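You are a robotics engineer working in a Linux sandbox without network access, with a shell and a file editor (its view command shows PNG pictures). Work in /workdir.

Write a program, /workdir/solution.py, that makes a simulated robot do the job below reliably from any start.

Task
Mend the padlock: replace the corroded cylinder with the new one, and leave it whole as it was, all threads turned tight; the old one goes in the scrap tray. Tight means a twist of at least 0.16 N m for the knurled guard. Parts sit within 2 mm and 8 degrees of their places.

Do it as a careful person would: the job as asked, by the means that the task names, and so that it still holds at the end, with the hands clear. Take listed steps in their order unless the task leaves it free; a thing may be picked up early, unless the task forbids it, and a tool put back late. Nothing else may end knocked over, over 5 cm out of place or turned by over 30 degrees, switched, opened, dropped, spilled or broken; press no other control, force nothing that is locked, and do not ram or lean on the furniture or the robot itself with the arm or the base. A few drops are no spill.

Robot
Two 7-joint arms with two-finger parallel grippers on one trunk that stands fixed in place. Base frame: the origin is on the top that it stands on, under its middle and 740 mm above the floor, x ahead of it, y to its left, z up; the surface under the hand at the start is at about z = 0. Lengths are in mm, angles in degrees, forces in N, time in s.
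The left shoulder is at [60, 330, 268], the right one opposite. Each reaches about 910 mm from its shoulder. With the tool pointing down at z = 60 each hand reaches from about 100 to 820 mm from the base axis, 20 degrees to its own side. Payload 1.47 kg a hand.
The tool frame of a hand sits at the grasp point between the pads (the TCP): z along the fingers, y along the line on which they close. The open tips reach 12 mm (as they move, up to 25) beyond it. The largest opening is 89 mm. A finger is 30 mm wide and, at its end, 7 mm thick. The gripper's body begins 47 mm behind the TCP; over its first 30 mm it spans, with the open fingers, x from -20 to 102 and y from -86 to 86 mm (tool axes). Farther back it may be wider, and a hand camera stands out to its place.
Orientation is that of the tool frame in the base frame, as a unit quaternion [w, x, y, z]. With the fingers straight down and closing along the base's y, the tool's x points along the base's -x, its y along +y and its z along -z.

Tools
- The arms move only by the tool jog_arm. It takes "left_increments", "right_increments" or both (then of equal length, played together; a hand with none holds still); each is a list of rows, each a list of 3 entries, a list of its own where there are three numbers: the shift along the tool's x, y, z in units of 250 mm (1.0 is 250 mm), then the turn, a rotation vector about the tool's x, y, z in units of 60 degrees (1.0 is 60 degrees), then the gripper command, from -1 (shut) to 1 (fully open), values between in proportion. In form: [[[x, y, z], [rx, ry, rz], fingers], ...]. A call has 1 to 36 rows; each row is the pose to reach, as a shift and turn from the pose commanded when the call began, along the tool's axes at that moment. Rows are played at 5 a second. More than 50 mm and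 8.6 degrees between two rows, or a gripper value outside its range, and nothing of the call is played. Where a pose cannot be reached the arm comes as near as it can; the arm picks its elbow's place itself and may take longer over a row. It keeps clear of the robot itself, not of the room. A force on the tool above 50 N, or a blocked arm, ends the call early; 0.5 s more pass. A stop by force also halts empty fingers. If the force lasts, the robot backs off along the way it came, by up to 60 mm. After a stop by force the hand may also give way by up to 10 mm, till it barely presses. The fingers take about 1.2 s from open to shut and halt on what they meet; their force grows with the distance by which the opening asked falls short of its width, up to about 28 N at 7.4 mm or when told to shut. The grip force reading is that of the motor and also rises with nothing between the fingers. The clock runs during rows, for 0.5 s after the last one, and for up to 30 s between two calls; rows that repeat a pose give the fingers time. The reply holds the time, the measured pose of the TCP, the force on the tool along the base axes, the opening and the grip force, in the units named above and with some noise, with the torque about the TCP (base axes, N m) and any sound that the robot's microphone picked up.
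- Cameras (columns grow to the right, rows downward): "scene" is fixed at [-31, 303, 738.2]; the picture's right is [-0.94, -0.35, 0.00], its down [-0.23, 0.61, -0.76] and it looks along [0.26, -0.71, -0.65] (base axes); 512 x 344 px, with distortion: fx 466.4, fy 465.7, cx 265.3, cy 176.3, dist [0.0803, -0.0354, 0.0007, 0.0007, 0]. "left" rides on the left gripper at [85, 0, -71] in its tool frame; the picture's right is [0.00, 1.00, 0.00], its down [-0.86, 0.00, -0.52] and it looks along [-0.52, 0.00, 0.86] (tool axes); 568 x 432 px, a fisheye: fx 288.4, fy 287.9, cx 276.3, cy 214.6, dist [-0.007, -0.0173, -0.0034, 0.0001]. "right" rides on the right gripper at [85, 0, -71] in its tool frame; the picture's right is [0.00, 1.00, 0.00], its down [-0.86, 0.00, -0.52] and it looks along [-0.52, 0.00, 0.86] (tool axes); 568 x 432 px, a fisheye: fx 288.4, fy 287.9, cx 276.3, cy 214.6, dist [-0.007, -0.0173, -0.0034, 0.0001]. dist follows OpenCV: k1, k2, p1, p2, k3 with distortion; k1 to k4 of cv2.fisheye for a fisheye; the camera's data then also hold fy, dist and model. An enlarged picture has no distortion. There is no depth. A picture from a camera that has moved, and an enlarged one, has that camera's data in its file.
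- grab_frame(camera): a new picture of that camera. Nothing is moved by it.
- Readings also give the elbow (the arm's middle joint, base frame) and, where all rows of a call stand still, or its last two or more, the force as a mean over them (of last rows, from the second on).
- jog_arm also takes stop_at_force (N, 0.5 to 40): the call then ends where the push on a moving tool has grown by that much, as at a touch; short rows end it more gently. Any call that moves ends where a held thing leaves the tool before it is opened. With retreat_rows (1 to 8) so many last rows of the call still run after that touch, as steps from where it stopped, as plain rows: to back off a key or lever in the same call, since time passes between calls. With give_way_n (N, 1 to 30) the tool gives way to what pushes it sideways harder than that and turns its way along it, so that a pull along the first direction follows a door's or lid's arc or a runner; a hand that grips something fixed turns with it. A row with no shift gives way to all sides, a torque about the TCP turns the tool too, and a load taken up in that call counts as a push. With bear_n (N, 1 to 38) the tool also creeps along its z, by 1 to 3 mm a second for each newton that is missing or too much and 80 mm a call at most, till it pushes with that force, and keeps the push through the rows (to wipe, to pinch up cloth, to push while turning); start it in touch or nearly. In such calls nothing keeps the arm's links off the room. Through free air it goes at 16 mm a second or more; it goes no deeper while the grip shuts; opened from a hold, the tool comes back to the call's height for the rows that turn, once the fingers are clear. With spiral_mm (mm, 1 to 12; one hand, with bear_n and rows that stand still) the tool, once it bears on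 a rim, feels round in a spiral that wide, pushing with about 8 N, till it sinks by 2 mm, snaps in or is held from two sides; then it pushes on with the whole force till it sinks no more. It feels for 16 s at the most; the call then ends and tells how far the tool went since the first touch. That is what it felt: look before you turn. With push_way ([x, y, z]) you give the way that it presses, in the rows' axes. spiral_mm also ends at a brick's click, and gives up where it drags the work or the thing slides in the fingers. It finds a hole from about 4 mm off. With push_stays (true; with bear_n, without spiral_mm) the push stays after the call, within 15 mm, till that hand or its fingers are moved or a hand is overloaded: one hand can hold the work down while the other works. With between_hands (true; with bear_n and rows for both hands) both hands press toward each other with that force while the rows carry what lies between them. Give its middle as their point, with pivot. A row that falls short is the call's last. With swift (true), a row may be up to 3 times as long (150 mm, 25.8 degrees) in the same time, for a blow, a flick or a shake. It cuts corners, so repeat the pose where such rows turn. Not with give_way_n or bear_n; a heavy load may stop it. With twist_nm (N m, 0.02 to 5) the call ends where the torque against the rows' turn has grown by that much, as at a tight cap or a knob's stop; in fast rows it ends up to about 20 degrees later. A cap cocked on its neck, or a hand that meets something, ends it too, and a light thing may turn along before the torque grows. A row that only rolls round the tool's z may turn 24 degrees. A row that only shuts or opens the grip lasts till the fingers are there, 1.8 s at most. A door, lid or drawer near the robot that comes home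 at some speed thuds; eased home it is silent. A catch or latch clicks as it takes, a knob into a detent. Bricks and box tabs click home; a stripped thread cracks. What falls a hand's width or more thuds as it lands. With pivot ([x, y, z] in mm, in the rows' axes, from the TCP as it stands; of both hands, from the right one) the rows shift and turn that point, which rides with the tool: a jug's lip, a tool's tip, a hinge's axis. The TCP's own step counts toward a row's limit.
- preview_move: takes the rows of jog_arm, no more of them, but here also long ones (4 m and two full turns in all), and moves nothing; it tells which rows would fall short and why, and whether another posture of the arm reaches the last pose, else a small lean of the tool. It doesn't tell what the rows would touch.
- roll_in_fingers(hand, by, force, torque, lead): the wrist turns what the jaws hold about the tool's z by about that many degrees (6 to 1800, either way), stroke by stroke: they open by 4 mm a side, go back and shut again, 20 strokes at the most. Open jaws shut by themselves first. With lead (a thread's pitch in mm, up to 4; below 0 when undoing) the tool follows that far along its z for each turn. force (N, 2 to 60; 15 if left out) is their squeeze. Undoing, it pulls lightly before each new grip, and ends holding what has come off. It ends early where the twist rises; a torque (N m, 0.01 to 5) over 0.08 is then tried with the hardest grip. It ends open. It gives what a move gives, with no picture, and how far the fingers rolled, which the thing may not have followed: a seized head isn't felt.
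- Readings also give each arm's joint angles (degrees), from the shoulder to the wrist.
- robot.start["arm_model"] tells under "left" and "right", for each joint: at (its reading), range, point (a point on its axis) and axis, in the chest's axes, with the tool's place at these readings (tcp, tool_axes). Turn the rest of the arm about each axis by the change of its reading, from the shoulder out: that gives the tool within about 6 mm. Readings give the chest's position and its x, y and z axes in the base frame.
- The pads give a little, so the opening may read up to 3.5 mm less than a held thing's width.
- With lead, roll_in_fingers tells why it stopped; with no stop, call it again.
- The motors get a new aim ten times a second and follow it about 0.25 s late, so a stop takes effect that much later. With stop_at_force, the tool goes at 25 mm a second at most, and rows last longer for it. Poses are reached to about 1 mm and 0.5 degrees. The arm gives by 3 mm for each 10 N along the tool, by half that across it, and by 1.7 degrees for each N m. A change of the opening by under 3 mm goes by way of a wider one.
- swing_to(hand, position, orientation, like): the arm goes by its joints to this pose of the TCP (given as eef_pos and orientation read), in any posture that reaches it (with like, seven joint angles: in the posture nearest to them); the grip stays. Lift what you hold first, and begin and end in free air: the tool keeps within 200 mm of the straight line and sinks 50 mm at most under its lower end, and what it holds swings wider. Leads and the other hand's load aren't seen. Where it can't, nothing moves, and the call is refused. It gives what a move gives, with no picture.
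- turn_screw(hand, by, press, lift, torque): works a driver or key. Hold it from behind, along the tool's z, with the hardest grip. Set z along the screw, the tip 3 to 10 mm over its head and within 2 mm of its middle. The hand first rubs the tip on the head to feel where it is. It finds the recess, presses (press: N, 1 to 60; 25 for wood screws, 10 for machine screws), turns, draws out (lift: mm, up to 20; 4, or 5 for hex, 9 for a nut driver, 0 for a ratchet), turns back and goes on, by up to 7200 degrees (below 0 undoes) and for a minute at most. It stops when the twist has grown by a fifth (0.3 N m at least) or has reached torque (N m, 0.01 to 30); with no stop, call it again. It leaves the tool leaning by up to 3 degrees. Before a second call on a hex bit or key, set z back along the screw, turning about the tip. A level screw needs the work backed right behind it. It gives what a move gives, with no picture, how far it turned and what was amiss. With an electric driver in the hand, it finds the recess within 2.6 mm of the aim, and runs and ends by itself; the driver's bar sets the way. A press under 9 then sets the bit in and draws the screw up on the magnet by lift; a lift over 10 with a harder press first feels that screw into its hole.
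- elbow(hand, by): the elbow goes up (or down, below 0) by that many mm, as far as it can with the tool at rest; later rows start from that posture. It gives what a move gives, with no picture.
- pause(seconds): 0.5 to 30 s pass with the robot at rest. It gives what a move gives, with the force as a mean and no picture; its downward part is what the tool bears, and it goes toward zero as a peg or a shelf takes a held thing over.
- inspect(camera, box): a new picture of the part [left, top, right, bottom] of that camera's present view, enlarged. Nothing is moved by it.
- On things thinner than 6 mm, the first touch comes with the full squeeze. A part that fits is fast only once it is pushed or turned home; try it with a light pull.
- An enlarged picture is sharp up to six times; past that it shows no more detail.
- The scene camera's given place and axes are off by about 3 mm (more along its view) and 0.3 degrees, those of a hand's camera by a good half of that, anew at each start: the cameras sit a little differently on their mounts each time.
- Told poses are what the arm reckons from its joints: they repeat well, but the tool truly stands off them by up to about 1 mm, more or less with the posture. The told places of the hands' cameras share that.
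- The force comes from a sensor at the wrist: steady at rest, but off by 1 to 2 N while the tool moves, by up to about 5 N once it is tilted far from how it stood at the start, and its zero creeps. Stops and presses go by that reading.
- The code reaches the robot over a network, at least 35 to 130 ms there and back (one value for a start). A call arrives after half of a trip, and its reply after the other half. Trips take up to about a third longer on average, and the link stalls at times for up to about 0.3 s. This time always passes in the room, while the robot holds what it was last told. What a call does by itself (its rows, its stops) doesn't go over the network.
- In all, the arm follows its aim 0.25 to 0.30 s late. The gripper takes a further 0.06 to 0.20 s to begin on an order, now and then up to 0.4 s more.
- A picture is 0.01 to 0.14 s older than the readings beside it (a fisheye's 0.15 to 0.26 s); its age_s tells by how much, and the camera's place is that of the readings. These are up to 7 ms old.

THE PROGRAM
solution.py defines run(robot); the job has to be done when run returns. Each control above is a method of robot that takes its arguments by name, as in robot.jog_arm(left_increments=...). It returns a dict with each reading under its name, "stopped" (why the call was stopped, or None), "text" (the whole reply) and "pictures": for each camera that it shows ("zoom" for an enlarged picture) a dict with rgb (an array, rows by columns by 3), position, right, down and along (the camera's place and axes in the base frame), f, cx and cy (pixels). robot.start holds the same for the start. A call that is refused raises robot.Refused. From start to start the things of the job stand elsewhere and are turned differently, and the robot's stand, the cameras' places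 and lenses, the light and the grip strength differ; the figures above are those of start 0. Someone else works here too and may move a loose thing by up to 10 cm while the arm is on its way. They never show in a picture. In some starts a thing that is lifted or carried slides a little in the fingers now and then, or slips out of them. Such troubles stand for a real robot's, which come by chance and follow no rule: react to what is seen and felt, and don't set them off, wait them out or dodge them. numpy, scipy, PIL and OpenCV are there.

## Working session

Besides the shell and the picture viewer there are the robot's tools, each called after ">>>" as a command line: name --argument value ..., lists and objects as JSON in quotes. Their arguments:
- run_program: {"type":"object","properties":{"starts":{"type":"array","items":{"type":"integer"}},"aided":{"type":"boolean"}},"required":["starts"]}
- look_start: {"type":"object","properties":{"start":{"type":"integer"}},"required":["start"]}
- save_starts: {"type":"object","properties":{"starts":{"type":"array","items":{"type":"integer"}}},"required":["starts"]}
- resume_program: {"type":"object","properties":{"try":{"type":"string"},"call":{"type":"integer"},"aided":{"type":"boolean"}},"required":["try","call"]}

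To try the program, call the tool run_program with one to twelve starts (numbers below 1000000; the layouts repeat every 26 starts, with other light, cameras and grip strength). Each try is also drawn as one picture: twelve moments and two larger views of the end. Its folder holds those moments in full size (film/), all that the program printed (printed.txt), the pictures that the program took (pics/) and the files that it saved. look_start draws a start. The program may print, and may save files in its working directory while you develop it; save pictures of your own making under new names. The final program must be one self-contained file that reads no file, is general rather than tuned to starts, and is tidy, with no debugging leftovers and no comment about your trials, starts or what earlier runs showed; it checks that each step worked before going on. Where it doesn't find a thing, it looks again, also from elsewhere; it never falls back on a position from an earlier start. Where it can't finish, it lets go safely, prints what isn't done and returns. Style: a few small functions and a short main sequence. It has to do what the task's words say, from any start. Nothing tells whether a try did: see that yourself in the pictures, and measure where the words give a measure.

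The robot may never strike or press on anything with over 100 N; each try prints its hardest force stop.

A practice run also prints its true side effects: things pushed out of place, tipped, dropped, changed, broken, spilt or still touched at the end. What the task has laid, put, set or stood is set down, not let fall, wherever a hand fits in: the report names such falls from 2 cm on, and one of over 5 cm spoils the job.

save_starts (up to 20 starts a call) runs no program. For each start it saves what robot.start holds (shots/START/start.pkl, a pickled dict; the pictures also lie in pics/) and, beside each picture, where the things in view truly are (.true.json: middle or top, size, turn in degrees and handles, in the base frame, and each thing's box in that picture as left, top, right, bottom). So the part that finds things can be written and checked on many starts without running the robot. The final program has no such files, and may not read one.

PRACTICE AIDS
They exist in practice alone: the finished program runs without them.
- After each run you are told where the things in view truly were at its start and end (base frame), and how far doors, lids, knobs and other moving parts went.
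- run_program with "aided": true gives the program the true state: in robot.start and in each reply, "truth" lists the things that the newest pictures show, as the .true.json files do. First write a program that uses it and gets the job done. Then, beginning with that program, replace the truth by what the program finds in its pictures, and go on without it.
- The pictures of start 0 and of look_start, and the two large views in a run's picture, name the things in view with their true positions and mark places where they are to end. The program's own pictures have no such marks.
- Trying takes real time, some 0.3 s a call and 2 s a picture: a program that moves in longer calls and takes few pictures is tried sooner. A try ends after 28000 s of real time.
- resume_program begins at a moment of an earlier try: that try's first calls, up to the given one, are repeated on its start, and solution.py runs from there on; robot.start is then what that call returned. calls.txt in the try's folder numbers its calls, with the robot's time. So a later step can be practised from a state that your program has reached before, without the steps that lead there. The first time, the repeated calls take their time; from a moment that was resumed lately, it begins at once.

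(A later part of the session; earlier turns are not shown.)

```bash
cd /workdir && ls && cat dev/build.sh && wc -l src/* && cat src/1_shapes.py src/2_view.py
```

```text
dev
pics
runs
shots
solution.py
src
start0
cd /workdir; cat src/[0-9]*.py > solution.py; python3 -c "import ast;ast.parse(open('solution.py').read())"
  181 src/1_shapes.py
  131 src/2_view.py
  146 src/3_arm.py
   97 src/4_bench.py
  240 src/5_moves.py
  227 src/6_steps.py
 1022 total
"""Mend the padlock with the right arm and its hand camera.

The cover and the guard come off and are stood on free table, the corroded cylinder goes into
the scrap tray, and the new cylinder, the guard and the cover go on. Things are found by colour
and measured by fitting their outlines to enlarged pictures. Poses are 4 x 4 matrices in the
base frame, in mm and degrees.
"""
from collections import namedtuple
from itertools import product

import cv2
import numpy as np
from numpy.linalg import inv, norm
from scipy import ndimage
from scipy.spatial.transform import Rotation

SHOULDER = np.array([60.0, -330.0, 268.0])
OPEN = 89.0
PITCH = 1.5
TIGHT = 0.16


class Stuck(Exception):
    """The job cannot go on."""


class Lost(Exception):
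    """The part is not, or no longer, held as it should be."""


# ---------------------------------------------------------------- poses

def pose(at=(0, 0, 0), turn=(0, 0, 0)):
    """A shift and a rotation vector as a matrix."""
    matrix = np.eye(4)
    matrix[:3, :3] = Rotation.from_rotvec(turn, degrees=True).as_matrix()
    matrix[:3, 3] = at
    return matrix


def about(axis, degrees):
    return pose(turn=np.eye(3)["xyz".index(axis)] * degrees)


def up(height):
    return pose((0, 0, height))


def downward(at, yaw, lean=0.0):
    """The tool pointing down, its camera's side toward yaw; a positive lean lowers that side."""
    return pose(at) @ about("z", yaw) @ about("y", lean) @ about("x", 180)


def moved(matrix, points):
    return np.asarray(points, float) @ matrix[:3, :3].T + matrix[:3, 3]


def turn_of(matrix):
    return Rotation.from_matrix(matrix[:3, :3]).as_rotvec(degrees=True)


def heading(vector):
    return np.degrees(np.arctan2(vector[1], vector[0]))


def wrapped(degrees):
    return (degrees + 180) % 360 - 180


def apart(a, b):
    """The distance and the angle between two poses."""
    return norm(a[:3, 3] - b[:3, 3]), norm(turn_of(inv(a) @ b))


# ---------------------------------------------------------------- shapes

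def circle(radius, x=0.0, y=0.0, start=0.0, end=350.0, count=36):
    angles = np.radians(np.linspace(start, end, count))
    return np.c_[x + radius * np.cos(angles), y + radius * np.sin(angles)]


def oblong(length, width, radius):
    x, y = length / 2 - radius, width / 2 - radius
    corners = ((x, y), (-x, y), (-x, -y), (x, -y))
    return np.vstack([circle(radius, *at, 90 * k, 90 * k + 90, 4) for k, at in enumerate(corners)])


def keyhole(radius, rib):
    """The cylinder's section: a round with a rib toward +x."""
    gap, end = np.degrees(np.arcsin(rib / radius)), radius + 2.5
    tip = [[end - 0.8, -rib], [end, 0.8 - rib], [end, rib - 0.8], [end - 0.8, rib]]
    return np.vstack([circle(radius, -2.5, 0, gap, 360 - gap, 28), tip])


def dotted(starts, ends, step=1.5):
    """Evenly spaced points on line segments, and the direction at each."""
    points, ways = [], []
    for a, b in zip(np.asarray(starts, float), np.asarray(ends, float)):
        count = max(1, round(norm(b - a) / step))
        points += [a + (b - a) * (k + 0.5) / count for k in range(count)]
        ways += [(b - a) / norm(b - a)] * count
    return np.array(points), np.array(ways)


def ring(outline, z):
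    corners = np.c_[outline, np.full(len(outline), z)]
    return dotted(corners, np.roll(corners, -1, axis=0))


class Shape:
    """An upright prism with the rims of holes or bosses on its top and bottom."""

    def __init__(self, outline, bottom, top, above=(), below=()):
        self.low = np.r_[outline.min(0), bottom]
        self.high = np.r_[outline.max(0), top]
        self.top, self.bottom = ring(outline, top), ring(outline, bottom)
        self.above = [ring(*rim) for rim in above]
        self.below = [ring(*rim) for rim in below]
        self.corners = np.vstack([self.top[0], self.bottom[0]])

    def edges(self, eye):
        """Points and directions of the edges seen from eye, in the shape's own frame."""
        points, ways = self.top
        facing = np.cross(eye - points, ways)[:, 2] > 0
        faces = ((self.top, self.above, eye[2] > self.high[2]),
                 (self.bottom, self.below, eye[2] < self.low[2]))
        seen = []
        for (dots, _), rims, shown in faces:
            seen += [(dots[facing | shown], ways[facing | shown])] + rims * bool(shown)
        side = np.cross(eye, points)[:, 2] / norm(points[:, :2] - eye[:2], axis=1)
        flanks = [side.argmin(), side.argmax()]
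        seen.append(dotted(self.bottom[0][flanks], points[flanks]))
        return np.vstack([dots for dots, _ in seen]), np.vstack([way for _, way in seen])


def tip_reach(opening):
    """How far the fingertips stand beyond the TCP; they swing on links."""
    return np.sqrt(55.0 ** 2 - (opening / 2 - 8.9) ** 2) - 30.0


class Fingers:
    """The outline of the open fingers as their camera sees it, in the tool frame."""

    @staticmethod
    def edges(_eye):
        lines = np.array([[[15, 3, -1.85], [15, 6, -1.85]], [[15, 7.7, -4], [15, 7.7, -15]],
                          [[10, 0, -2], [-7, 0, -2]], [[-14.3, 0, -7], [-14.3, 0, -28]]])
        lines = lines + [0, OPEN / 2 - 0.1, tip_reach(OPEN)]
        lines = np.vstack([lines, lines * [1, -1, 1]])
        return dotted(lines[:, 0], lines[:, 1], 0.7)


def hand_boxes(opening):
    """Boxes round the fingers, their links, the body, the camera and the wrist (tool frame)."""
    pad, tip = opening / 2, tip_reach(opening)
    boxes = [[[-20, -pad - 42, -90], [20, pad + 42, tip - 50]], [[-38, -62, -150], [38, 62, -70]],
             [[20, -24, -125], [104, 24, -47]], [[-52, -52, -300], [52, 52, -150]]]
    for side in (-1, 1):
        for thick, end in ((8, 0), (13, 18), (26, 36)):
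            near, far = sorted((side * pad, side * (pad + thick)))
            boxes.append([[-15, near, tip - 55], [15, far, tip - end]])
    return np.array(boxes, float)


# bite: how far the fingertips reach down a standing part; seat: its middle over the body's top
Part = namedtuple("Part", "name shape colour width bite seat")
CYLINDER = Shape(keyhole(7.5, 3.4), -17, 17, above=[(circle(5.7, -2.5), 17)])
COVER = Part("weather cover",
             Shape(oblong(64, 40, 4), -17, 17, above=[(circle(8.75), 17)],
                   below=[(oblong(60.6, 36.6, 2.5), -17)]), "yellow", 64, 22, 9)
GUARD = Part("knurled guard",
             Shape(circle(16.85), -11.5, 11.5, above=[(circle(9.45), 11.5)],
                   below=[(circle(13.6), -11.5)]), "dull", 34, 17, 11.5)
OLD = Part("corroded cylinder", CYLINDER, "dull", 20, 10.5, 3)
NEW = Part("new cylinder", CYLINDER, "yellow", 20, 10.5, 3)
TRAY = Part("scrap tray",
            Shape(oblong(110, 85, 9), -15, 15, above=[(oblong(104, 79, 6), 15)]), "red", 85, 0, 0)
BODY = Shape(oblong(60, 35.6, 3.5), -8, 0, above=[(circle(13.4), 8), (keyhole(7.95, 4), 8)])
BODY_TOP = 100.0


# ---------------------------------------------------------------- pictures

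def in_the_way(eye, points, frame, boxes):
    """Which points lie behind boxes that are given in frame."""
    start, ends = moved(inv(frame), eye), moved(inv(frame), points)
    cuts = (np.asarray(boxes)[:, :, None] - start) / (ends - start + 1e-9)
    enter, leave = cuts.min(1).max(2), cuts.max(1).min(2)
    return ((enter < leave) & (enter < 1) & (leave > 0)).any(0)


class View:
    """A picture with its camera; screens are (frame, boxes) of what may hide things in it."""

    def __init__(self, picture, offset, screens=()):
        self.picture, self.screens = picture, list(screens)
        self.eye = picture["position"] + offset
        self.axes = np.array([picture["right"], picture["down"], picture["along"]])
        self.image = cv2.GaussianBlur(16 * np.sqrt(picture["rgb"].astype("f4")), (0, 0), 0.9)

    def pixels(self, points):
        camera = self.picture
        rays = (points - self.eye) @ self.axes.T
        if camera.get("model") == "fisheye":
            off = norm(rays[..., :2], axis=-1, keepdims=True) + 1e-9
            angle = np.minimum(np.arctan2(off, rays[..., 2:]), 1.4)
            flat = rays[..., :2] / off * angle * np.polyval([*camera["dist"][::-1], 1], angle ** 2)
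        else:
            flat = rays[..., :2] / np.maximum(rays[..., 2:], 1e-3)
        return flat * [camera["f"], camera.get("fy", camera["f"])] + [camera["cx"], camera["cy"]]

    def scale(self, point):
        """Pixels for each mm at this point."""
        return self.picture["f"] / ((point - self.eye) @ self.axes[2])

    def shows(self, points):
        pixels = self.pixels(points)
        shown = ((pixels > 3) & (pixels < np.array(self.image.shape[1::-1]) - 4)).all(1)
        for frame, boxes in self.screens:
            shown &= ~in_the_way(self.eye, points, frame, boxes)
        return shown

    def outline(self, shape, at):
        """The shape's visible edge points (own frame), with their pixels and normals."""
        points, ways = shape.edges(moved(inv(at), self.eye))
        shown = self.shows(moved(at, points))
        points, ways = points[shown], ways[shown]
        pixels = self.pixels(moved(at, points))
        along = self.pixels(moved(at, points + 0.1 * ways)) - pixels
        return points, pixels, along[:, ::-1] * [1, -1] / (norm(along, axis=1)[:, None] + 1e-9)


def sample(image, pixels):
    """The image at pixels of any array shape, interpolated."""
    flat = pixels.reshape(len(pixels), -1, 2).astype("f4")
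    values = cv2.remap(image, flat, None, cv2.INTER_LINEAR, borderMode=cv2.BORDER_REPLICATE)
    return values.reshape(*pixels.shape[:-1], -1)


def nearest_edges(view, pixels, normals, window):
    """Offset and strength of the best edge on each normal."""
    steps = np.arange(-np.ceil(window) - 1, np.ceil(window) + 1.1, 0.5)
    along = normals[:, None, None, ::-1] * [1, -1] * np.arange(-2, 3)[:, None]
    probes = pixels[:, None, None] + normals[:, None, None] * steps[:, None, None] + along
    profile = sample(view.image, probes).mean(2)
    slope, steps = norm(profile[:, 2:] - profile[:, :-2], axis=2), steps[1:-1]
    best = np.clip((slope * np.exp(-(steps / window) ** 2)).argmax(1), 1, len(steps) - 2)
    before, peak, after = (slope[np.arange(len(best)), best + k] for k in (-1, 0, 1))
    bend = np.minimum(before - 2 * peak + after, -1e-6)
    return steps[best] + np.clip(0.25 * (before - after) / bend, -1, 1), peak


def scan(view, shape, guesses, offsets):
    """Each guess at the offset where its outline lies best on edges, best guess first."""
    blur = 0.45 * view.scale(guesses[0][:3, 3])
    soft = cv2.GaussianBlur(view.image, (0, 0), blur)
    gy, gx = np.array(np.gradient(soft, axis=(0, 1))) * blur
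    tensor = np.dstack([(gx * gx).sum(2), 2 * (gx * gy).sum(2), (gy * gy).sum(2)])
    found = []
    for guess in guesses:
        points, _, normals = (part[::2] for part in view.outline(shape, guess))
        if len(points) < 15:
            continue
        there = sample(tensor, view.pixels(moved(guess, points)[:, None] + offsets))
        weights = np.c_[normals[:, 0] ** 2, normals.prod(1), normals[:, 1] ** 2]
        across = np.sqrt(np.abs((there * weights[:, None]).sum(2)))
        along = np.sqrt(np.abs(there[..., 0] + there[..., 2] - across ** 2))
        score = ((across - along) / (across + along + 3)).mean(0)
        found.append((score.max(), pose(offsets[score.argmax()]) @ guess))
    return [at for _, at in sorted(found, key=lambda entry: -entry[0])]


def fit(view, shape, guess, play, frame=np.eye(4)):
    """Pull the outline onto the edges; play is the expected shift and turn along frame's axes.

    Gives the pose, and the share of the outline that then lies on an edge.
    """
    axes, play = frame[:3, :3], np.asarray(play, float)
    scale, change = view.scale(guess[:3, 3]), np.zeros(6)

    def placed(amounts):
        shift, turn = (amounts * play).reshape(2, 3) @ axes.T
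        return pose(guess[:3, 3] + shift, turn) @ pose(-guess[:3, 3]) @ guess

    for reach in (1.6, 1.2, 0.8, 0.6, 0.4, 0.4, 0.4):
        points, pixels, normals = view.outline(shape, placed(change))
        if len(points) < 30:
            return guess, 0.0
        window = max(1.5, reach * scale)
        offsets, strength = nearest_edges(view, pixels, normals, window)
        nudged = [view.pixels(moved(placed(change + step), points)) for step in np.eye(6) / 100]
        slopes = 100 * ((nudged - pixels) * normals).sum(2)
        weights = (strength > 1.5) / (1 + (3 * offsets / window) ** 2) * 20 / len(points)
        weighted = slopes * weights / max(0.5, 0.1 * scale) ** 2
        change += np.linalg.solve(weighted @ slopes.T + np.eye(6), weighted @ offsets - change)
    _, pixels, normals = view.outline(shape, placed(change))
    offsets, strength = nearest_edges(view, pixels, normals, max(4.0, 1.2 * scale))
    return placed(change), np.mean((strength > 2) & (abs(offsets) < max(1.0, 0.3 * scale)))


def grid(reach, step, axes=np.eye(3)[:2]):
    """Offsets in the plane of two axes."""
    steps = np.arange(-reach, reach + step / 2, step)
    return np.array(list(product(steps, steps))) @ axes


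def measure(view, shape, guesses, offsets, play, frame=np.eye(4)):
    """The best fit that starts from the most promising guesses: pose and share on edges."""
    fits = [fit(view, shape, at, play, frame) for at in scan(view, shape, guesses, offsets)[:4]]
    return max(fits, key=lambda entry: entry[1], default=(guesses[0], 0.0))
```

```bash
cd /workdir && cat src/3_arm.py src/4_bench.py
```

```text
# ---------------------------------------------------------------- the arm

def line(a, b, step=30.0):
    """Poses on the straight way from a to b, short enough to be rows."""
    distance, angle = apart(a, b)
    count = int(max(distance / step, angle / 7.5)) + 1
    turn = turn_of(b @ inv(a))
    return [pose(a[:3, 3] + (b - a)[:3, 3] * s, turn * s) @ pose(-a[:3, 3]) @ a
            for s in np.arange(1, count + 1) / count]


def polar(tool):
    """A tool pose as radius and bearing from the shoulder, height, wrist roll and lean."""
    out = tool[:3, 3] - SHOULDER
    roll = wrapped(heading(tool[:3, 1]) + 90 - heading(out))
    return np.array([norm(out[:2]), heading(out), tool[2, 3], roll,
                     -np.degrees(np.arcsin(tool[2, 0]))])


def from_polar(radius, bearing, height, roll=0.0, lean=0.0):
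    at = moved(about("z", bearing), [radius, 0, height]) + [*SHOULDER[:2], 0]
    return downward(at, bearing + roll, lean)


def arc(a, b):
    """Poses on the way from a to b that leads round the arm's own column."""
    start, end = polar(a), polar(b)
    radial, bearing, rise, roll, lean = end - start
    length = norm([radial, np.radians(bearing) * max(start[0], end[0]), rise])
    count = int(max(length / 30, norm([bearing + roll, lean]) / 7)) + 1
    return [from_polar(*start + (end - start) * k / count) for k in range(1, count)] + [b]


def wrist_room(tool):
    """How far the wrist stays from the shoulder; the elbow cannot fold much under 125 mm."""
    out = moved(tool, [0, 0, -247]) - SHOULDER
    along = out @ tool[:3, 2]
    return np.hypot(along, norm(out - along * tool[:3, 2]) - 76)


def swing(robot, hand, tool, **options):
    x, y, z, w = Rotation.from_matrix(tool[:3, :3]).as_quat().tolist()
    return robot.swing_to(hand=hand, position=tool[:3, 3].tolist(), orientation=[w, x, y, z],
                          **options)


class Arm:
    """The right arm: its readings, its moves, its camera and the part that it holds."""

    def __init__(self, robot):
        self.robot = robot
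        self.opening, self.camera_offset = OPEN, np.zeros(3)
        self.part = self.hold = None
        self.note(robot.start)

    def note(self, reply):
        w, x, y, z = reply["right_orientation"]
        self.at = pose(reply["right_eef_pos"], Rotation.from_quat([x, y, z, w]).as_rotvec(True))
        self.force = np.array(reply.get("right_mean force", reply["right_ft_force"]))
        self.twist = reply["right_ft_torque"][2]
        self.width, self.stopped = reply["right_grip_width"], reply["stopped"]
        self.time = reply["time_s"]  # DEV

    def rows(self, poses):
        fingers = float(np.clip(2 * self.opening / OPEN - 1, -1, 1))
        steps = [inv(self.at) @ tool for tool in poses]
        return [[(step[:3, 3] / 250).tolist(), (turn_of(step) / 60).tolist(), fingers]
                for step in steps]

    def jog(self, poses, **options):
        """Pass through the poses; tells whether the end was reached without a stop."""
        for first in range(0, len(poses), 20):
            self.note(self.robot.jog_arm(right_increments=self.rows(poses[first:first + 20]),
                                         **options))
            if self.stopped:
                log(self, "stop:", self.stopped[:110])  # DEV
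            if self.part and self.width < self.part.width * 0.6:
                raise Lost(f"the {self.part.name} slipped out")
            if self.stopped:
                return False
        return True

    def go(self, tool, step=30.0, **options):
        return self.jog(line(self.at, tool, step), **options)

    def settle(self, tool):
        """Take up what the joints lag behind their aim."""
        for _ in range(4):
            distance, angle = apart(self.at, tool)
            if distance < 0.35 and angle < 0.35:
                break
            self.go(pose(0.4 * (self.at - tool)[:3, 3]) @ tool)

    def fingers(self, opening):
        self.opening = opening
        self.jog([self.at])

    def release(self, opening):
        self.part = self.hold = None
        self.fingers(min(opening, OPEN))

    def reaches(self, poses):
        rows = self.rows(poses[::-1][::len(poses) // 30 + 1][::-1])
        try:
            return "fall short" not in self.robot.preview_move(right_increments=rows)["text"]
        except self.robot.Refused:
            return False

    def view(self, picture):
        offset = self.at[:3, :3] @ self.camera_offset
        return View(picture, offset, [(self.at, hand_boxes(self.width)[4:])])

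    def look(self):
        self.lens = self.robot.grab_frame(camera="right")["pictures"]["right"]
        return self.view(self.lens)

    def zoom(self, point, radius):
        """An enlarged picture of a ball round the point."""
        mount = self.at @ pose((85, 0, -71), (0, -31.2, 0))
        lens = dict(self.lens, position=mount[:3, 3], right=mount[:3, 1], down=-mount[:3, 0],
                    along=mount[:3, 2])
        half = max(40, lens["f"] * radius / norm(point - mount[:3, 3]))
        size = np.array(lens["rgb"].shape[1::-1])
        middle = np.clip(View(lens, 0).pixels(point), 0, size)
        box = np.r_[np.maximum(middle - half, 0), np.minimum(middle + half, size)].astype(int)
        return self.view(self.robot.inspect(camera="right", box=box.tolist())["pictures"]["zoom"])

    def calibrate(self):
        """Find how the camera sits on its mount, from where it sees the open fingers."""
        view = self.zoom(self.at[:3, 3], 57)
        view.screens = []
        guesses = [pose(depth * view.axes[2]) @ self.at for depth in (-4, 0, 4)]
        seen, share = measure(view, Fingers, guesses, grid(5, 0.5, view.axes[:2]),
                              [3, 3, 3, 0, 0, 0], self.at)
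        if share > 0.8:
            self.camera_offset -= (inv(self.at) @ seen)[:3, 3]
        log(self, "camera", self.camera_offset, share)  # DEV
        return share > 0.8


def log(arm, *words):  # DEV
    np.set_printoptions(suppress=True, precision=2, linewidth=200)  # DEV
    words = [f"{w[:3, 3]}{(turn_of(w) if w[2, 2] > 0 else turn_of(w @ about('x', 180))).round(1)}" if getattr(w, "shape", 0) == (4, 4) else round(w, 2) if isinstance(w, float) else w for w in words]  # DEV
    print(f"{arm.time:.0f}", *words)  # DEV
# DEV
# DEV
# ---------------------------------------------------------------- the bench

CELL = 3.0
CELLS = np.dstack(np.meshgrid(np.arange(-60, 520, CELL), np.arange(-780, 30, CELL), [0],
                              indexing="ij"))
NEAR = norm(CELLS[..., :2] - [200, -330], axis=2) < 220


def colours(view, height):
    """Masks over the cells, seen at this height: bare table, yellow and red."""
    points = CELLS + [0, 0, height]
    rgb = np.log(sample(view.image, view.pixels(points)) ** 2 / 256 + 6)
    tint = rgb[..., [0, 2]] - rgb[..., 1:2]
    shown = view.shows(points.reshape(-1, 3)).reshape(NEAR.shape)
    counts, *bins = np.histogram2d(*tint[NEAR & shown].T, bins=100, range=[[-1, 1]] * 2)
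    peak = np.unravel_index(ndimage.gaussian_filter(counts, 1.5).argmax(), counts.shape)
    red, blue = np.moveaxis(tint - [bins[0][peak[0]] + 0.01, bins[1][peak[1]] + 0.01], 2, 0)
    return {"table": shown & (abs(red + blue) < 0.17) & (abs(red - blue) < 0.22),
            "yellow": shown & (red - blue > 0.6) & (blue < -0.2) & (red < 0.85),
            "red": shown & (red > 0.7) & (blue > -0.15)}


def block(frame, length, width, height):
    """Points that fill a block standing on the table under frame."""
    sides = [np.linspace(-size / 2, size / 2, int(size / 8) + 2) for size in (length, width)]
    points = list(product(*sides, np.linspace(0, height, int(height / 10) + 2)))
    return moved(up(-frame[2, 3]) @ frame, points)


def within(frame, length, width):
    """The cells under a rectangle."""
    local = abs(moved(inv(frame), CELLS))
    return (local[..., 0] < length / 2) & (local[..., 1] < width / 2)


class Bench:
    """A map of the table from several views: what is free, and how high the rest may stand."""

    def __init__(self, views):
        self.views = views
        self.free = np.any([colours(view, 0)["table"] for view in views], axis=0)
        self.free |= ~ndimage.binary_opening(~self.free, np.ones((2, 2)))
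        self.room = ndimage.distance_transform_edt(self.free) * CELL
        raised = [colours(view, 17) for view in views]
        self.votes = {name: sum(masks[name].astype(int) for masks in raised)
                      for name in ("yellow", "red")}
        self.leaflet = self.find_leaflet()
        self.heights = np.where(self.leaflet > 0, 1.4 * self.leaflet, 36.0 * ~self.free)
        self.obstacles = np.zeros((0, 3))

    def find_leaflet(self):
        """How far each cell lies behind the foot of the leaning leaflets."""
        x = CELLS[..., 0]
        behind = np.cumsum(self.free[::-1], axis=0)[::-1] == 0
        board = behind & (x > 250) & (self.votes["yellow"] + self.votes["red"] == 0)
        foot = np.where(board & self.free.any(0), x, x.max()).min(0)
        return np.maximum(x - ndimage.median_filter(foot, 9) + CELL, 0)

    def blobs(self, part):
        """Middles of the patches that could be this part."""
        if part.colour == "dull":
            mask = ~self.free & (self.votes["yellow"] + self.votes["red"] < 2)
            mask &= ndimage.distance_transform_edt(~self.free) * CELL > part.width / 5
        else:
            mask = (self.votes[part.colour] > 0) & ~self.free
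        labels, count = ndimage.label(mask & (self.leaflet == 0))
        patches = [CELLS[labels == k + 1] for k in range(count)]
        area = np.prod((part.shape.high - part.shape.low)[:2]) / CELL ** 2
        return [patch.mean(0) for patch in patches if area / 6 < len(patch) < area * 5]

    def set_obstacles(self, body, spared=False):
        """Points on all that the hand must not meet, but for the spared cells."""
        heights = np.where(spared, 0, self.heights)
        solids = [block(pose(SHOULDER), 70, 70, 330)]
        if body is not None:
            heights[within(body, 122, 72)] = 0
            solids += [block(body, *size) for size in
                       ((112, 62, 7), (82, 50, 66), (64, 40, 100), (30, 30, 124))]
        tops = np.dstack([CELLS[..., :2], np.minimum(heights, 270)])[::2, ::2]
        tops = tops[tops[..., 2] > 0]
        self.obstacles = np.vstack([tops, tops[tops[:, 2] == 36] - [0, 0, 18], *solids])

    def clearance(self, tool, opening, load=()):
        """The least distance from the hand, and the boxes of its load, to an obstacle."""
        points = self.obstacles[self.obstacles[:, 2] > tool[2, 3] - 90]
        points = moved(inv(tool), points[norm(points[:, :2] - tool[:2, 3], axis=1) < 230])
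        boxes = np.array([*hand_boxes(opening), *load])[:, :, None]
        gaps = np.maximum(np.maximum(boxes[:, 0] - points, points - boxes[:, 1]), 0)
        return np.sqrt((gaps ** 2).sum(2).min(initial=1600.0))


def over_table(tool, opening):
    """The height of the hand's lowest corner."""
    corners = [corner for box in hand_boxes(opening) for corner in product(*box.T)]
    return moved(tool, corners)[:, 2].min()
```

```bash
cd /workdir && cat src/5_moves.py src/6_steps.py
```

```text
# ---------------------------------------------------------------- finding and carrying

RESTING = [3, 3, 0.7, 0.15, 0.15, 8]
HELD = [2, 0.3, 2, 0.5, 4, 3]


class Job:
    """What is known so far."""

    def __init__(self, robot):
        self.arm = Arm(robot)
        self.bench = self.body = None
        self.places = {}


def load_boxes(arm):
    if not arm.part:
        return []
    corners = moved(arm.hold, arm.part.shape.corners)
    return [[corners.min(0), corners.max(0)]]


def route(job, goal, beyond=()):
    """The lowest clear way up, round and down to the goal, if the arm can go it and beyond."""
    arm = job.arm
    low = max(arm.at[2, 3], goal[2, 3])
    for height in [low] + [z for z in (110, 150, 185, 230, 280, 330) if z > low + 10]:
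        start, end = (up(height - tool[2, 3]) @ tool for tool in (arm.at, goal))
        across = arc(start, end)
        if job.bench and any(job.bench.clearance(tool, arm.width, load_boxes(arm)) < 12
                             for tool in across):
            continue
        way = line(arm.at, start) + across + line(end, goal)
        if arm.reaches(way + list(beyond)):
            return way
    return None


def travel(job, goal, way=None):
    way = way or route(job, goal)
    if not way:
        raise Stuck("no clear way for the arm")
    if not job.arm.jog(way) or apart(job.arm.at, goal)[0] > 4:
        job.arm.go(goal)
    log(job.arm, "travelled", job.arm.at, apart(job.arm.at, goal)[0], len(way))  # DEV
    if apart(job.arm.at, goal)[0] > 4:
        raise Stuck("the arm did not get to its goal")


def survey(job, bearings=(-50, 0, 50)):
    """Map the table from above, from several sides."""
    arm, views = job.arm, []
    for bearing in sorted(bearings, reverse=bool(polar(arm.at)[1] > 0)):
        travel(job, from_polar(200, bearing, 330))
        views.append(arm.look())
    job.bench = Bench(views)
    job.bench.set_obstacles(job.body)


def stances(part):
    """The ways in which the part can rest on the table, about its middle."""
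    span = {COVER.name: 180, TRAY.name: 180, GUARD.name: 10}.get(part.name, 360)
    step = 12 if part.shape is CYLINDER else 5
    return [pose((0, 0, part.shape.high[2]), (0, 0, yaw)) for yaw in range(0, span, step)]


def see(arm, part, guesses, reach, play=RESTING):
    """Measure a resting part from where the hand is; None if it is not there."""
    view = arm.zoom(guesses[0][:3, 3], norm(part.shape.high) + reach)
    at, share = measure(view, part.shape, guesses, grid(reach, 1.0), play)
    log(arm, "see", part.name, at, share)  # DEV
    return at if share > 0.55 else None


def find(job, part):
    """Look for a part on the table, nearest to its last place first."""
    for bearings in ((-50, 0, 50), (-85, -25, 25, 80)):
        survey(job, bearings)
        last = job.places.get(part.name, job.body)[:3, 3]
        for spot in sorted(job.bench.blobs(part), key=lambda spot: norm(spot - last))[:5]:
            bearing = np.clip(heading(spot - SHOULDER), -85, 85)
            travel(job, from_polar(200, bearing, 280))
            at = see(job.arm, part, [pose(spot) @ stance for stance in stances(part)], 12)
            if at is not None:
                job.places[part.name] = at
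                return at
    raise Stuck(f"the {part.name} was not found")


def twins(part, at):
    """The poses that look the same as this one."""
    step = {COVER.name: 180, GUARD.name: 15}.get(part.name, 360)
    return [at @ about("z", yaw) for yaw in range(0, 360, step)]


def plain_grip(part):
    """The tool's pose in the part's frame for fitting it: upright, closing along its x."""
    return downward((0, 0, part.shape.high[2] - part.bite + tip_reach(part.width)), 90)


def span(part, at, tool):
    """The part's least and greatest y in the tool frame."""
    across = moved(inv(tool) @ at, part.shape.corners)[:, 1]
    return across.min(), across.max()


def grips(part, at):
    """Tool poses to take a standing part by, each with a cost that is 0 for the plain grip."""
    for twin in twins(part, at):
        yield 0, twin @ plain_grip(part)
    turns = {COVER.name: (0, 90, 180, 270), GUARD.name: range(0, 360, 30)}.get(
        part.name, [base + off for base in (0, 90, 180, 270) for off in (0, -14, 14)])
    for turn, lean in product(turns, (0, -15, 15, -30, 30)):
        tips = max(2 * part.shape.high[2] - part.bite - 5, 3 + 15 * abs(np.sin(np.radians(lean))))
        tool = downward((*at[:2, 3], tips), heading(at[:3, 0]) + 90 + turn, lean)
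        low, high = span(part, at, tool)
        tool = tool @ pose((0, (low + high) / 2, -tip_reach(high - low)))
        yield 10 + abs(lean) / 6 + 4 * (turn % 90 > 0), tool


def strain(job, tool, opening):
    """How awkward a pose near the table is; infinite where it will not do."""
    clearance = min(job.bench.clearance(up(z) @ tool, opening) for z in (0, 25))
    room, roll = wrist_room(tool), abs(polar(tool)[3])
    if clearance < 4 or room < 85 or roll > 165 or over_table(tool, opening) < 1.5:
        return np.inf
    return max(0, 16 - clearance) * 1.5 + max(0, 140 - room) / 5 + max(0, roll - 45) / 20


def approach(job, options, rise):
    """Go to hover over the cheapest of the (cost, tool pose) options that the arm can reach."""
    options = sorted((option for option in options if option[0] < np.inf), key=lambda o: o[0])
    for cost, tool in options[:40]:
        way = route(job, up(rise) @ tool, [up(rise / 2) @ tool, tool])
        log(job.arm, "option", cost, tool, polar(tool), wrist_room(tool), bool(way))  # DEV
        if way:
            travel(job, up(rise) @ tool, way)
            return tool
    raise Stuck("no pose that the arm can reach")


def grasp(arm, part, at, tool):
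    """Go down over the part with the fingers already open, and shut them on it."""
    low, high = span(part, at, tool)
    arm.go(up(part.bite + 14) @ tool)
    if not arm.go(tool, 5, stop_at_force=5):
        arm.go(up(30) @ arm.at)
        raise Lost(f"the fingers met something on the way to the {part.name}")
    arm.settle(tool)
    arm.fingers(0)
    log(arm, "grasp", part.name, arm.at, arm.width, high - low, arm.force)  # DEV
    if abs(arm.width - (high - low)) > 3.5:
        arm.release(high - low + 20)
        arm.go(up(50) @ arm.at)
        raise Lost(f"the fingers missed the {part.name}")
    arm.part, arm.hold = part, inv(arm.at) @ at
    arm.hold[1, 3] -= sum(span(part, at, arm.at)) / 2


def check_hold(arm):
    """Measure how the part now sits in the fingers."""
    part, at = arm.part, arm.at @ arm.hold
    view = arm.zoom(at[:3, 3], norm(part.shape.high) + 8)
    seen, share = fit(view, part.shape, at, HELD, arm.at)
    if share < 0.7:
        guesses = [arm.at @ pose(arm.hold[:3, 3], (0, tip, 0)) @ pose(-arm.hold[:3, 3]) @ arm.hold
                   for tip in range(-30, 31, 3)]
        seen, share = max((seen, share), measure(view, part.shape, guesses,
                          grid(12, 0.8, arm.at[:3, [0, 2]].T), HELD, arm.at), key=lambda f: f[1])
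    log(arm, "hold", part.name, inv(arm.at) @ seen, "change", inv(arm.at @ arm.hold) @ seen, share, arm.width)  # DEV
    if share > 0.5:
        arm.hold = inv(arm.at) @ seen
    return share > 0.5


def pick_up(job, part):
    """Find the part on the table and lift it; tells whether it is held by the plain grip."""
    arm, at = job.arm, find(job, part)
    size = part.shape.high - part.shape.low
    job.bench.set_obstacles(job.body, within(at, size[0] + 26, size[1] + 26))
    arm.fingers(min(part.width + 20, OPEN))
    tool = approach(job, [(cost + strain(job, tool, arm.opening), tool)
                          for cost, tool in grips(part, at)], 50)
    seen = see(arm, part, [at], 4)
    if seen is None:
        raise Lost(f"the {part.name} is no longer where it was")
    if part is GUARD:
        seen[:3, :3] = at[:3, :3]
    grasp(arm, part, seen, pose(seen[:3, 3]) @ about("z", heading(seen[:3, 0]) - heading(at[:3, 0]))
          @ pose(-at[:3, 3]) @ tool)
    arm.go(up(25) @ arm.at)
    check_hold(arm)
    for twin in twins(part, arm.hold):
        distance, angle = apart(twin @ plain_grip(part), np.eye(4))
        if distance < 3 and angle < 9:
            arm.hold = twin
            return True
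    return False


def set_down(arm, at):
    """From just above, lower the held part to this pose till it is borne, and let go."""
    check_hold(arm)
    tool, part = at @ inv(arm.hold), arm.part
    arm.go(up(7) @ tool)
    touched = not arm.go(up(-8) @ tool, 1.5, stop_at_force=2.5)
    log(arm, "set down", part.name, arm.at @ arm.hold, touched)  # DEV
    if not touched:
        raise Stuck(f"nothing bears the {part.name}")
    arm.release(arm.width + 14)
    arm.go(up(50) @ arm.at)


def stand_aside(job):
    """Stand the held part on free table, where the plain grip can take it again."""
    arm, bench, part = job.arm, job.bench, job.arm.part
    out = CELLS - SHOULDER
    merit = np.minimum(bench.room, 80) - norm(CELLS - job.body[:3, 3], axis=2) / 12
    merit[(bench.room < part.width / 2 + 18) | (norm(out[..., :2], axis=2) < 205)] = -np.inf
    options = []
    for index in np.argsort(-merit[::6, ::6], axis=None)[:40]:
        spot, worth = CELLS[::6, ::6].reshape(-1, 3)[index], merit[::6, ::6].flat[index]
        for roll in (0, -45, 45, -90, 90):
            at = pose(spot + [0, 0, part.shape.high[2]], (0, 0, heading(spot - SHOULDER) + roll - 90))
            tools = (at @ inv(arm.hold), at @ plain_grip(part))
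            cost = sum(strain(job, tool, min(part.width + 20, OPEN)) for tool in tools)
            options.append((cost - worth / 3 + abs(roll) / 45, tools[0]))
    job.places[part.name] = approach(job, options, 25) @ arm.hold
    set_down(arm, job.places[part.name])


def fetch(job, part):
    """Take the part from the table by the plain grip, standing it elsewhere first if need be."""
    for _ in range(4):
        if pick_up(job, part):
            return
        stand_aside(job)
    raise Stuck(f"no good grip on the {part.name}")


# ---------------------------------------------------------------- work on the padlock

STROKE = 40.0


def seat(job, part):
    return job.body @ up(part.seat)


def find_padlock(job):
    """The padlock is where the views agree on yellow at the cover's height."""
    arm, height = job.arm, BODY_TOP + COVER.seat
    for bearings in ((-50, 0, 50), (-75, -25, 25, 75)):
        survey(job, bearings)
        mask = np.all([colours(view, height + 17)["yellow"] for view in job.bench.views], axis=0)
        labels, count = ndimage.label(mask & (job.bench.leaflet == 0))
        for label in sorted(range(1, count + 1), key=lambda k: -np.sum(labels == k))[:3]:
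            spot = CELLS[labels == label].mean(0) + [0, 0, height]
            travel(job, downward(spot + [0, 0, 90], 0))
            at = see(arm, COVER, [pose(spot, (0, 0, yaw)) for yaw in range(-180, 0, 5)], 8,
                     [3, 3, 2, 0.15, 0.15, 8])
            if at is not None:
                job.body = pose(at[:3, 3], (0, 0, heading(at[:3, 0]))) @ up(-COVER.seat)
                job.bench.set_obstacles(job.body)
                return
    raise Stuck("the padlock was not found")


def see_seated(job, part, rise=0.0):
    """Measure the part on the padlock from where the hand is; None if it is not there."""
    at = see(job.arm, part, [up(rise) @ seat(job, part)], 3, [2, 2, 1.5, 0.3, 0.3, 2])
    return at if at is None else pose(at[:3, 3], (0, 0, heading(job.body[:3, 0])))


def hover(job, part, rise=45.0, roll=0.0):
    travel(job, seat(job, part) @ up(rise) @ about("z", roll) @ plain_grip(part))


def take_seated(job, part):
    arm = job.arm
    arm.fingers(min(part.width + 20, OPEN))
    hover(job, part)
    at = see_seated(job, part)
    at = seat(job, part) if at is None else at
    grasp(arm, part, at, at @ plain_grip(part))
    draw_off(job)


def draw_off(job):
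    arm = job.arm
    if not arm.go(up(34) @ arm.at, 4, stop_at_force=6):
        raise Stuck(f"the {arm.part.name} does not come off")
    arm.go(up(20) @ arm.at)
    check_hold(arm)


def stroke_ends(job, rise):
    """The tool poses on the guard at both ends of a stroke, each measured from its own side."""
    ends = []
    for roll in (STROKE, -STROKE):
        hover(job, GUARD, 35, roll)
        at = see_seated(job, GUARD, rise)
        if at is None:
            raise Stuck("the knurled guard is not seen on the padlock")
        ends.append(at @ about("z", roll) @ plain_grip(GUARD))
    return ends


def unscrew_guard(job):
    arm = job.arm
    arm.fingers(GUARD.width + 12)
    end, start = stroke_ends(job, 0)
    lead = PITCH * 2 * STROKE / 360
    arm.go(start, 10, stop_at_force=8)
    for count in range(40):
        arm.go(up(count * lead) @ start)
        arm.fingers(0)
        arm.go(up((count + 1) * lead) @ end)
        log(arm, "undo", count, arm.at, arm.force, arm.twist, arm.width)  # DEV
        if count * lead > 3.5 and comes_free(arm):
            break
        arm.fingers(GUARD.width + 8)
    else:
        raise Stuck("the knurled guard does not come off its thread")
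    arm.part, arm.hold = GUARD, inv(plain_grip(GUARD))
    draw_off(job)


def comes_free(arm):
    """A light pull on what the fingers hold."""
    before = arm.at
    arm.jog([before] * 3)
    rest = arm.force[2]
    for _ in range(3):
        arm.jog([up(0.8) @ arm.at] * 3)
        log(arm, "pull", arm.at[2, 3] - before[2, 3], arm.force[2] - rest)  # DEV
        if rest - arm.force[2] > 1.5:
            arm.go(before)
            return False
    return True


def scrap(job, tray):
    """Stand the held cylinder on the floor of the tray."""
    arm = job.arm
    for _ in range(4):
        job.bench.set_obstacles(job.body, within(tray, 126, 101))
        job.bench.obstacles = np.vstack([job.bench.obstacles, moved(tray, TRAY.shape.top[0][::3])])
        options = []
        for x, y, roll, lean in product((0, -22, 22), (0, -12, 12), (0, -45, 45), (0, -15, -30)):
            spot = moved(tray, (x, y, 6))
            at = pose(spot, (0, 0, heading(spot - SHOULDER) + roll - 90)) @ about("x", -lean)
            tool = at @ inv(arm.hold)
            options.append((strain(job, tool, OLD.width + 14) + abs(lean) / 2 + abs(x) / 20, tool))
        at = approach(job, options, 60) @ arm.hold
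        seen = see(arm, TRAY, [tray], 5)
        if seen is not None:
            set_down(arm, at)
            return
        tray = find(job, TRAY)
    raise Stuck("the scrap tray does not stay in place")


def see_body(job):
    """Measure the padlock's top past the held part."""
    arm = job.arm
    view = arm.zoom(job.body[:3, 3], 42)
    view.screens.append((arm.at, load_boxes(arm)))
    at, share = measure(view, BODY, [job.body], grid(2, 0.5), [1, 1, 1, 0.15, 0.15, 1.5])
    log(arm, "body", at, share)  # DEV
    if share > 0.4:
        job.body = pose(at[:3, 3], (0, 0, heading(at[:3, 0])))


def mount(job, entry, home):
    """Lower the held part onto the padlock, from entry to within home mm of its seat."""
    arm, part = job.arm, job.arm.part
    for _ in range(3):
        travel(job, up(entry + 40) @ seat(job, part) @ inv(arm.hold))
        check_hold(arm)
        see_body(job)
        arm.go(up(entry + 4) @ seat(job, part) @ inv(arm.hold))
        check_hold(arm)
        goal = seat(job, part) @ inv(arm.hold)
        arm.settle(up(entry + 3) @ goal)
        for _ in range(3):
            arm.go(up(-2 - (arm.at - goal)[2, 3]) @ arm.at, 2, stop_at_force=3)
            log(arm, "mount", part.name, (arm.at - goal)[:3, 3], arm.force)  # DEV
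            if (arm.at - goal)[2, 3] > home:
                arm.jog([arm.at] * 3, bear_n=5, spiral_mm=3)
                log(arm, "spiral", part.name, (arm.at - goal)[:3, 3], arm.force)  # DEV
            if (arm.at - goal)[2, 3] < home:
                arm.release(part.width + 12)
                return
        arm.go(up(entry + 40) @ goal)
    raise Stuck(f"the {part.name} does not go on")


def screw_guard(job):
    arm = job.arm
    start, end = stroke_ends(job, 6)
    lead = PITCH * 2 * STROKE / 360
    arm.go(start, 10, stop_at_force=8)
    for count in range(40):
        arm.go(up(-count * lead) @ start)
        arm.fingers(GUARD.width - 4)
        rest = arm.twist
        free = arm.go(up(-(count + 1) * lead) @ end, twist_nm=0.07)
        log(arm, "do", count, arm.at, arm.force, arm.twist, arm.width)  # DEV
        if not free:
            break
        arm.fingers(GUARD.width + 8)
    arm.fingers(0)
    for _ in range(12):
        arm.jog([about_tool(arm.at, 1.0)] * 3)
        log(arm, "tighten", arm.at, arm.force, arm.twist - rest)  # DEV
        if arm.twist - rest > TIGHT + 0.07:
            break
    arm.release(GUARD.width + 12)
    hover(job, GUARD)
    see_seated(job, GUARD)


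def about_tool(tool, degrees):
    return tool @ about("z", degrees)


def get_ready(job):
    arm, robot = job.arm, job.arm.robot
    swing(robot, "left", downward((330, 150, 420), 180))
    arm.note(swing(robot, "right", from_polar(200, 0, 330), like=[0, -56, 0, 142, 0, 90, 0]))
    arm.look()
    for bearing in (0, -30, 30):
        travel(job, from_polar(200, bearing, 330))
        if arm.calibrate():
            break


def run(robot):
    job = Job(robot)
    try:
        get_ready(job)
        find_padlock(job)
        take_seated(job, COVER)
        stand_aside(job)
        survey(job)
        unscrew_guard(job)
        stand_aside(job)
        tray = find(job, TRAY)
        take_seated(job, OLD)
        scrap(job, tray)
        fetch(job, NEW)
        mount(job, 22, 2)
        hover(job, NEW)
        see_seated(job, NEW)
        fetch(job, GUARD)
        mount(job, 8, 7.2)
        screw_guard(job)
        fetch(job, COVER)
        mount(job, 31, 1.5)
        hover(job, COVER)
        see_seated(job, COVER)
        print("done")
    except (Stuck, Lost) as why:
        log(job.arm, "Not done:", why)
        job.arm.look()
        robot.grab_frame(camera="scene")
```

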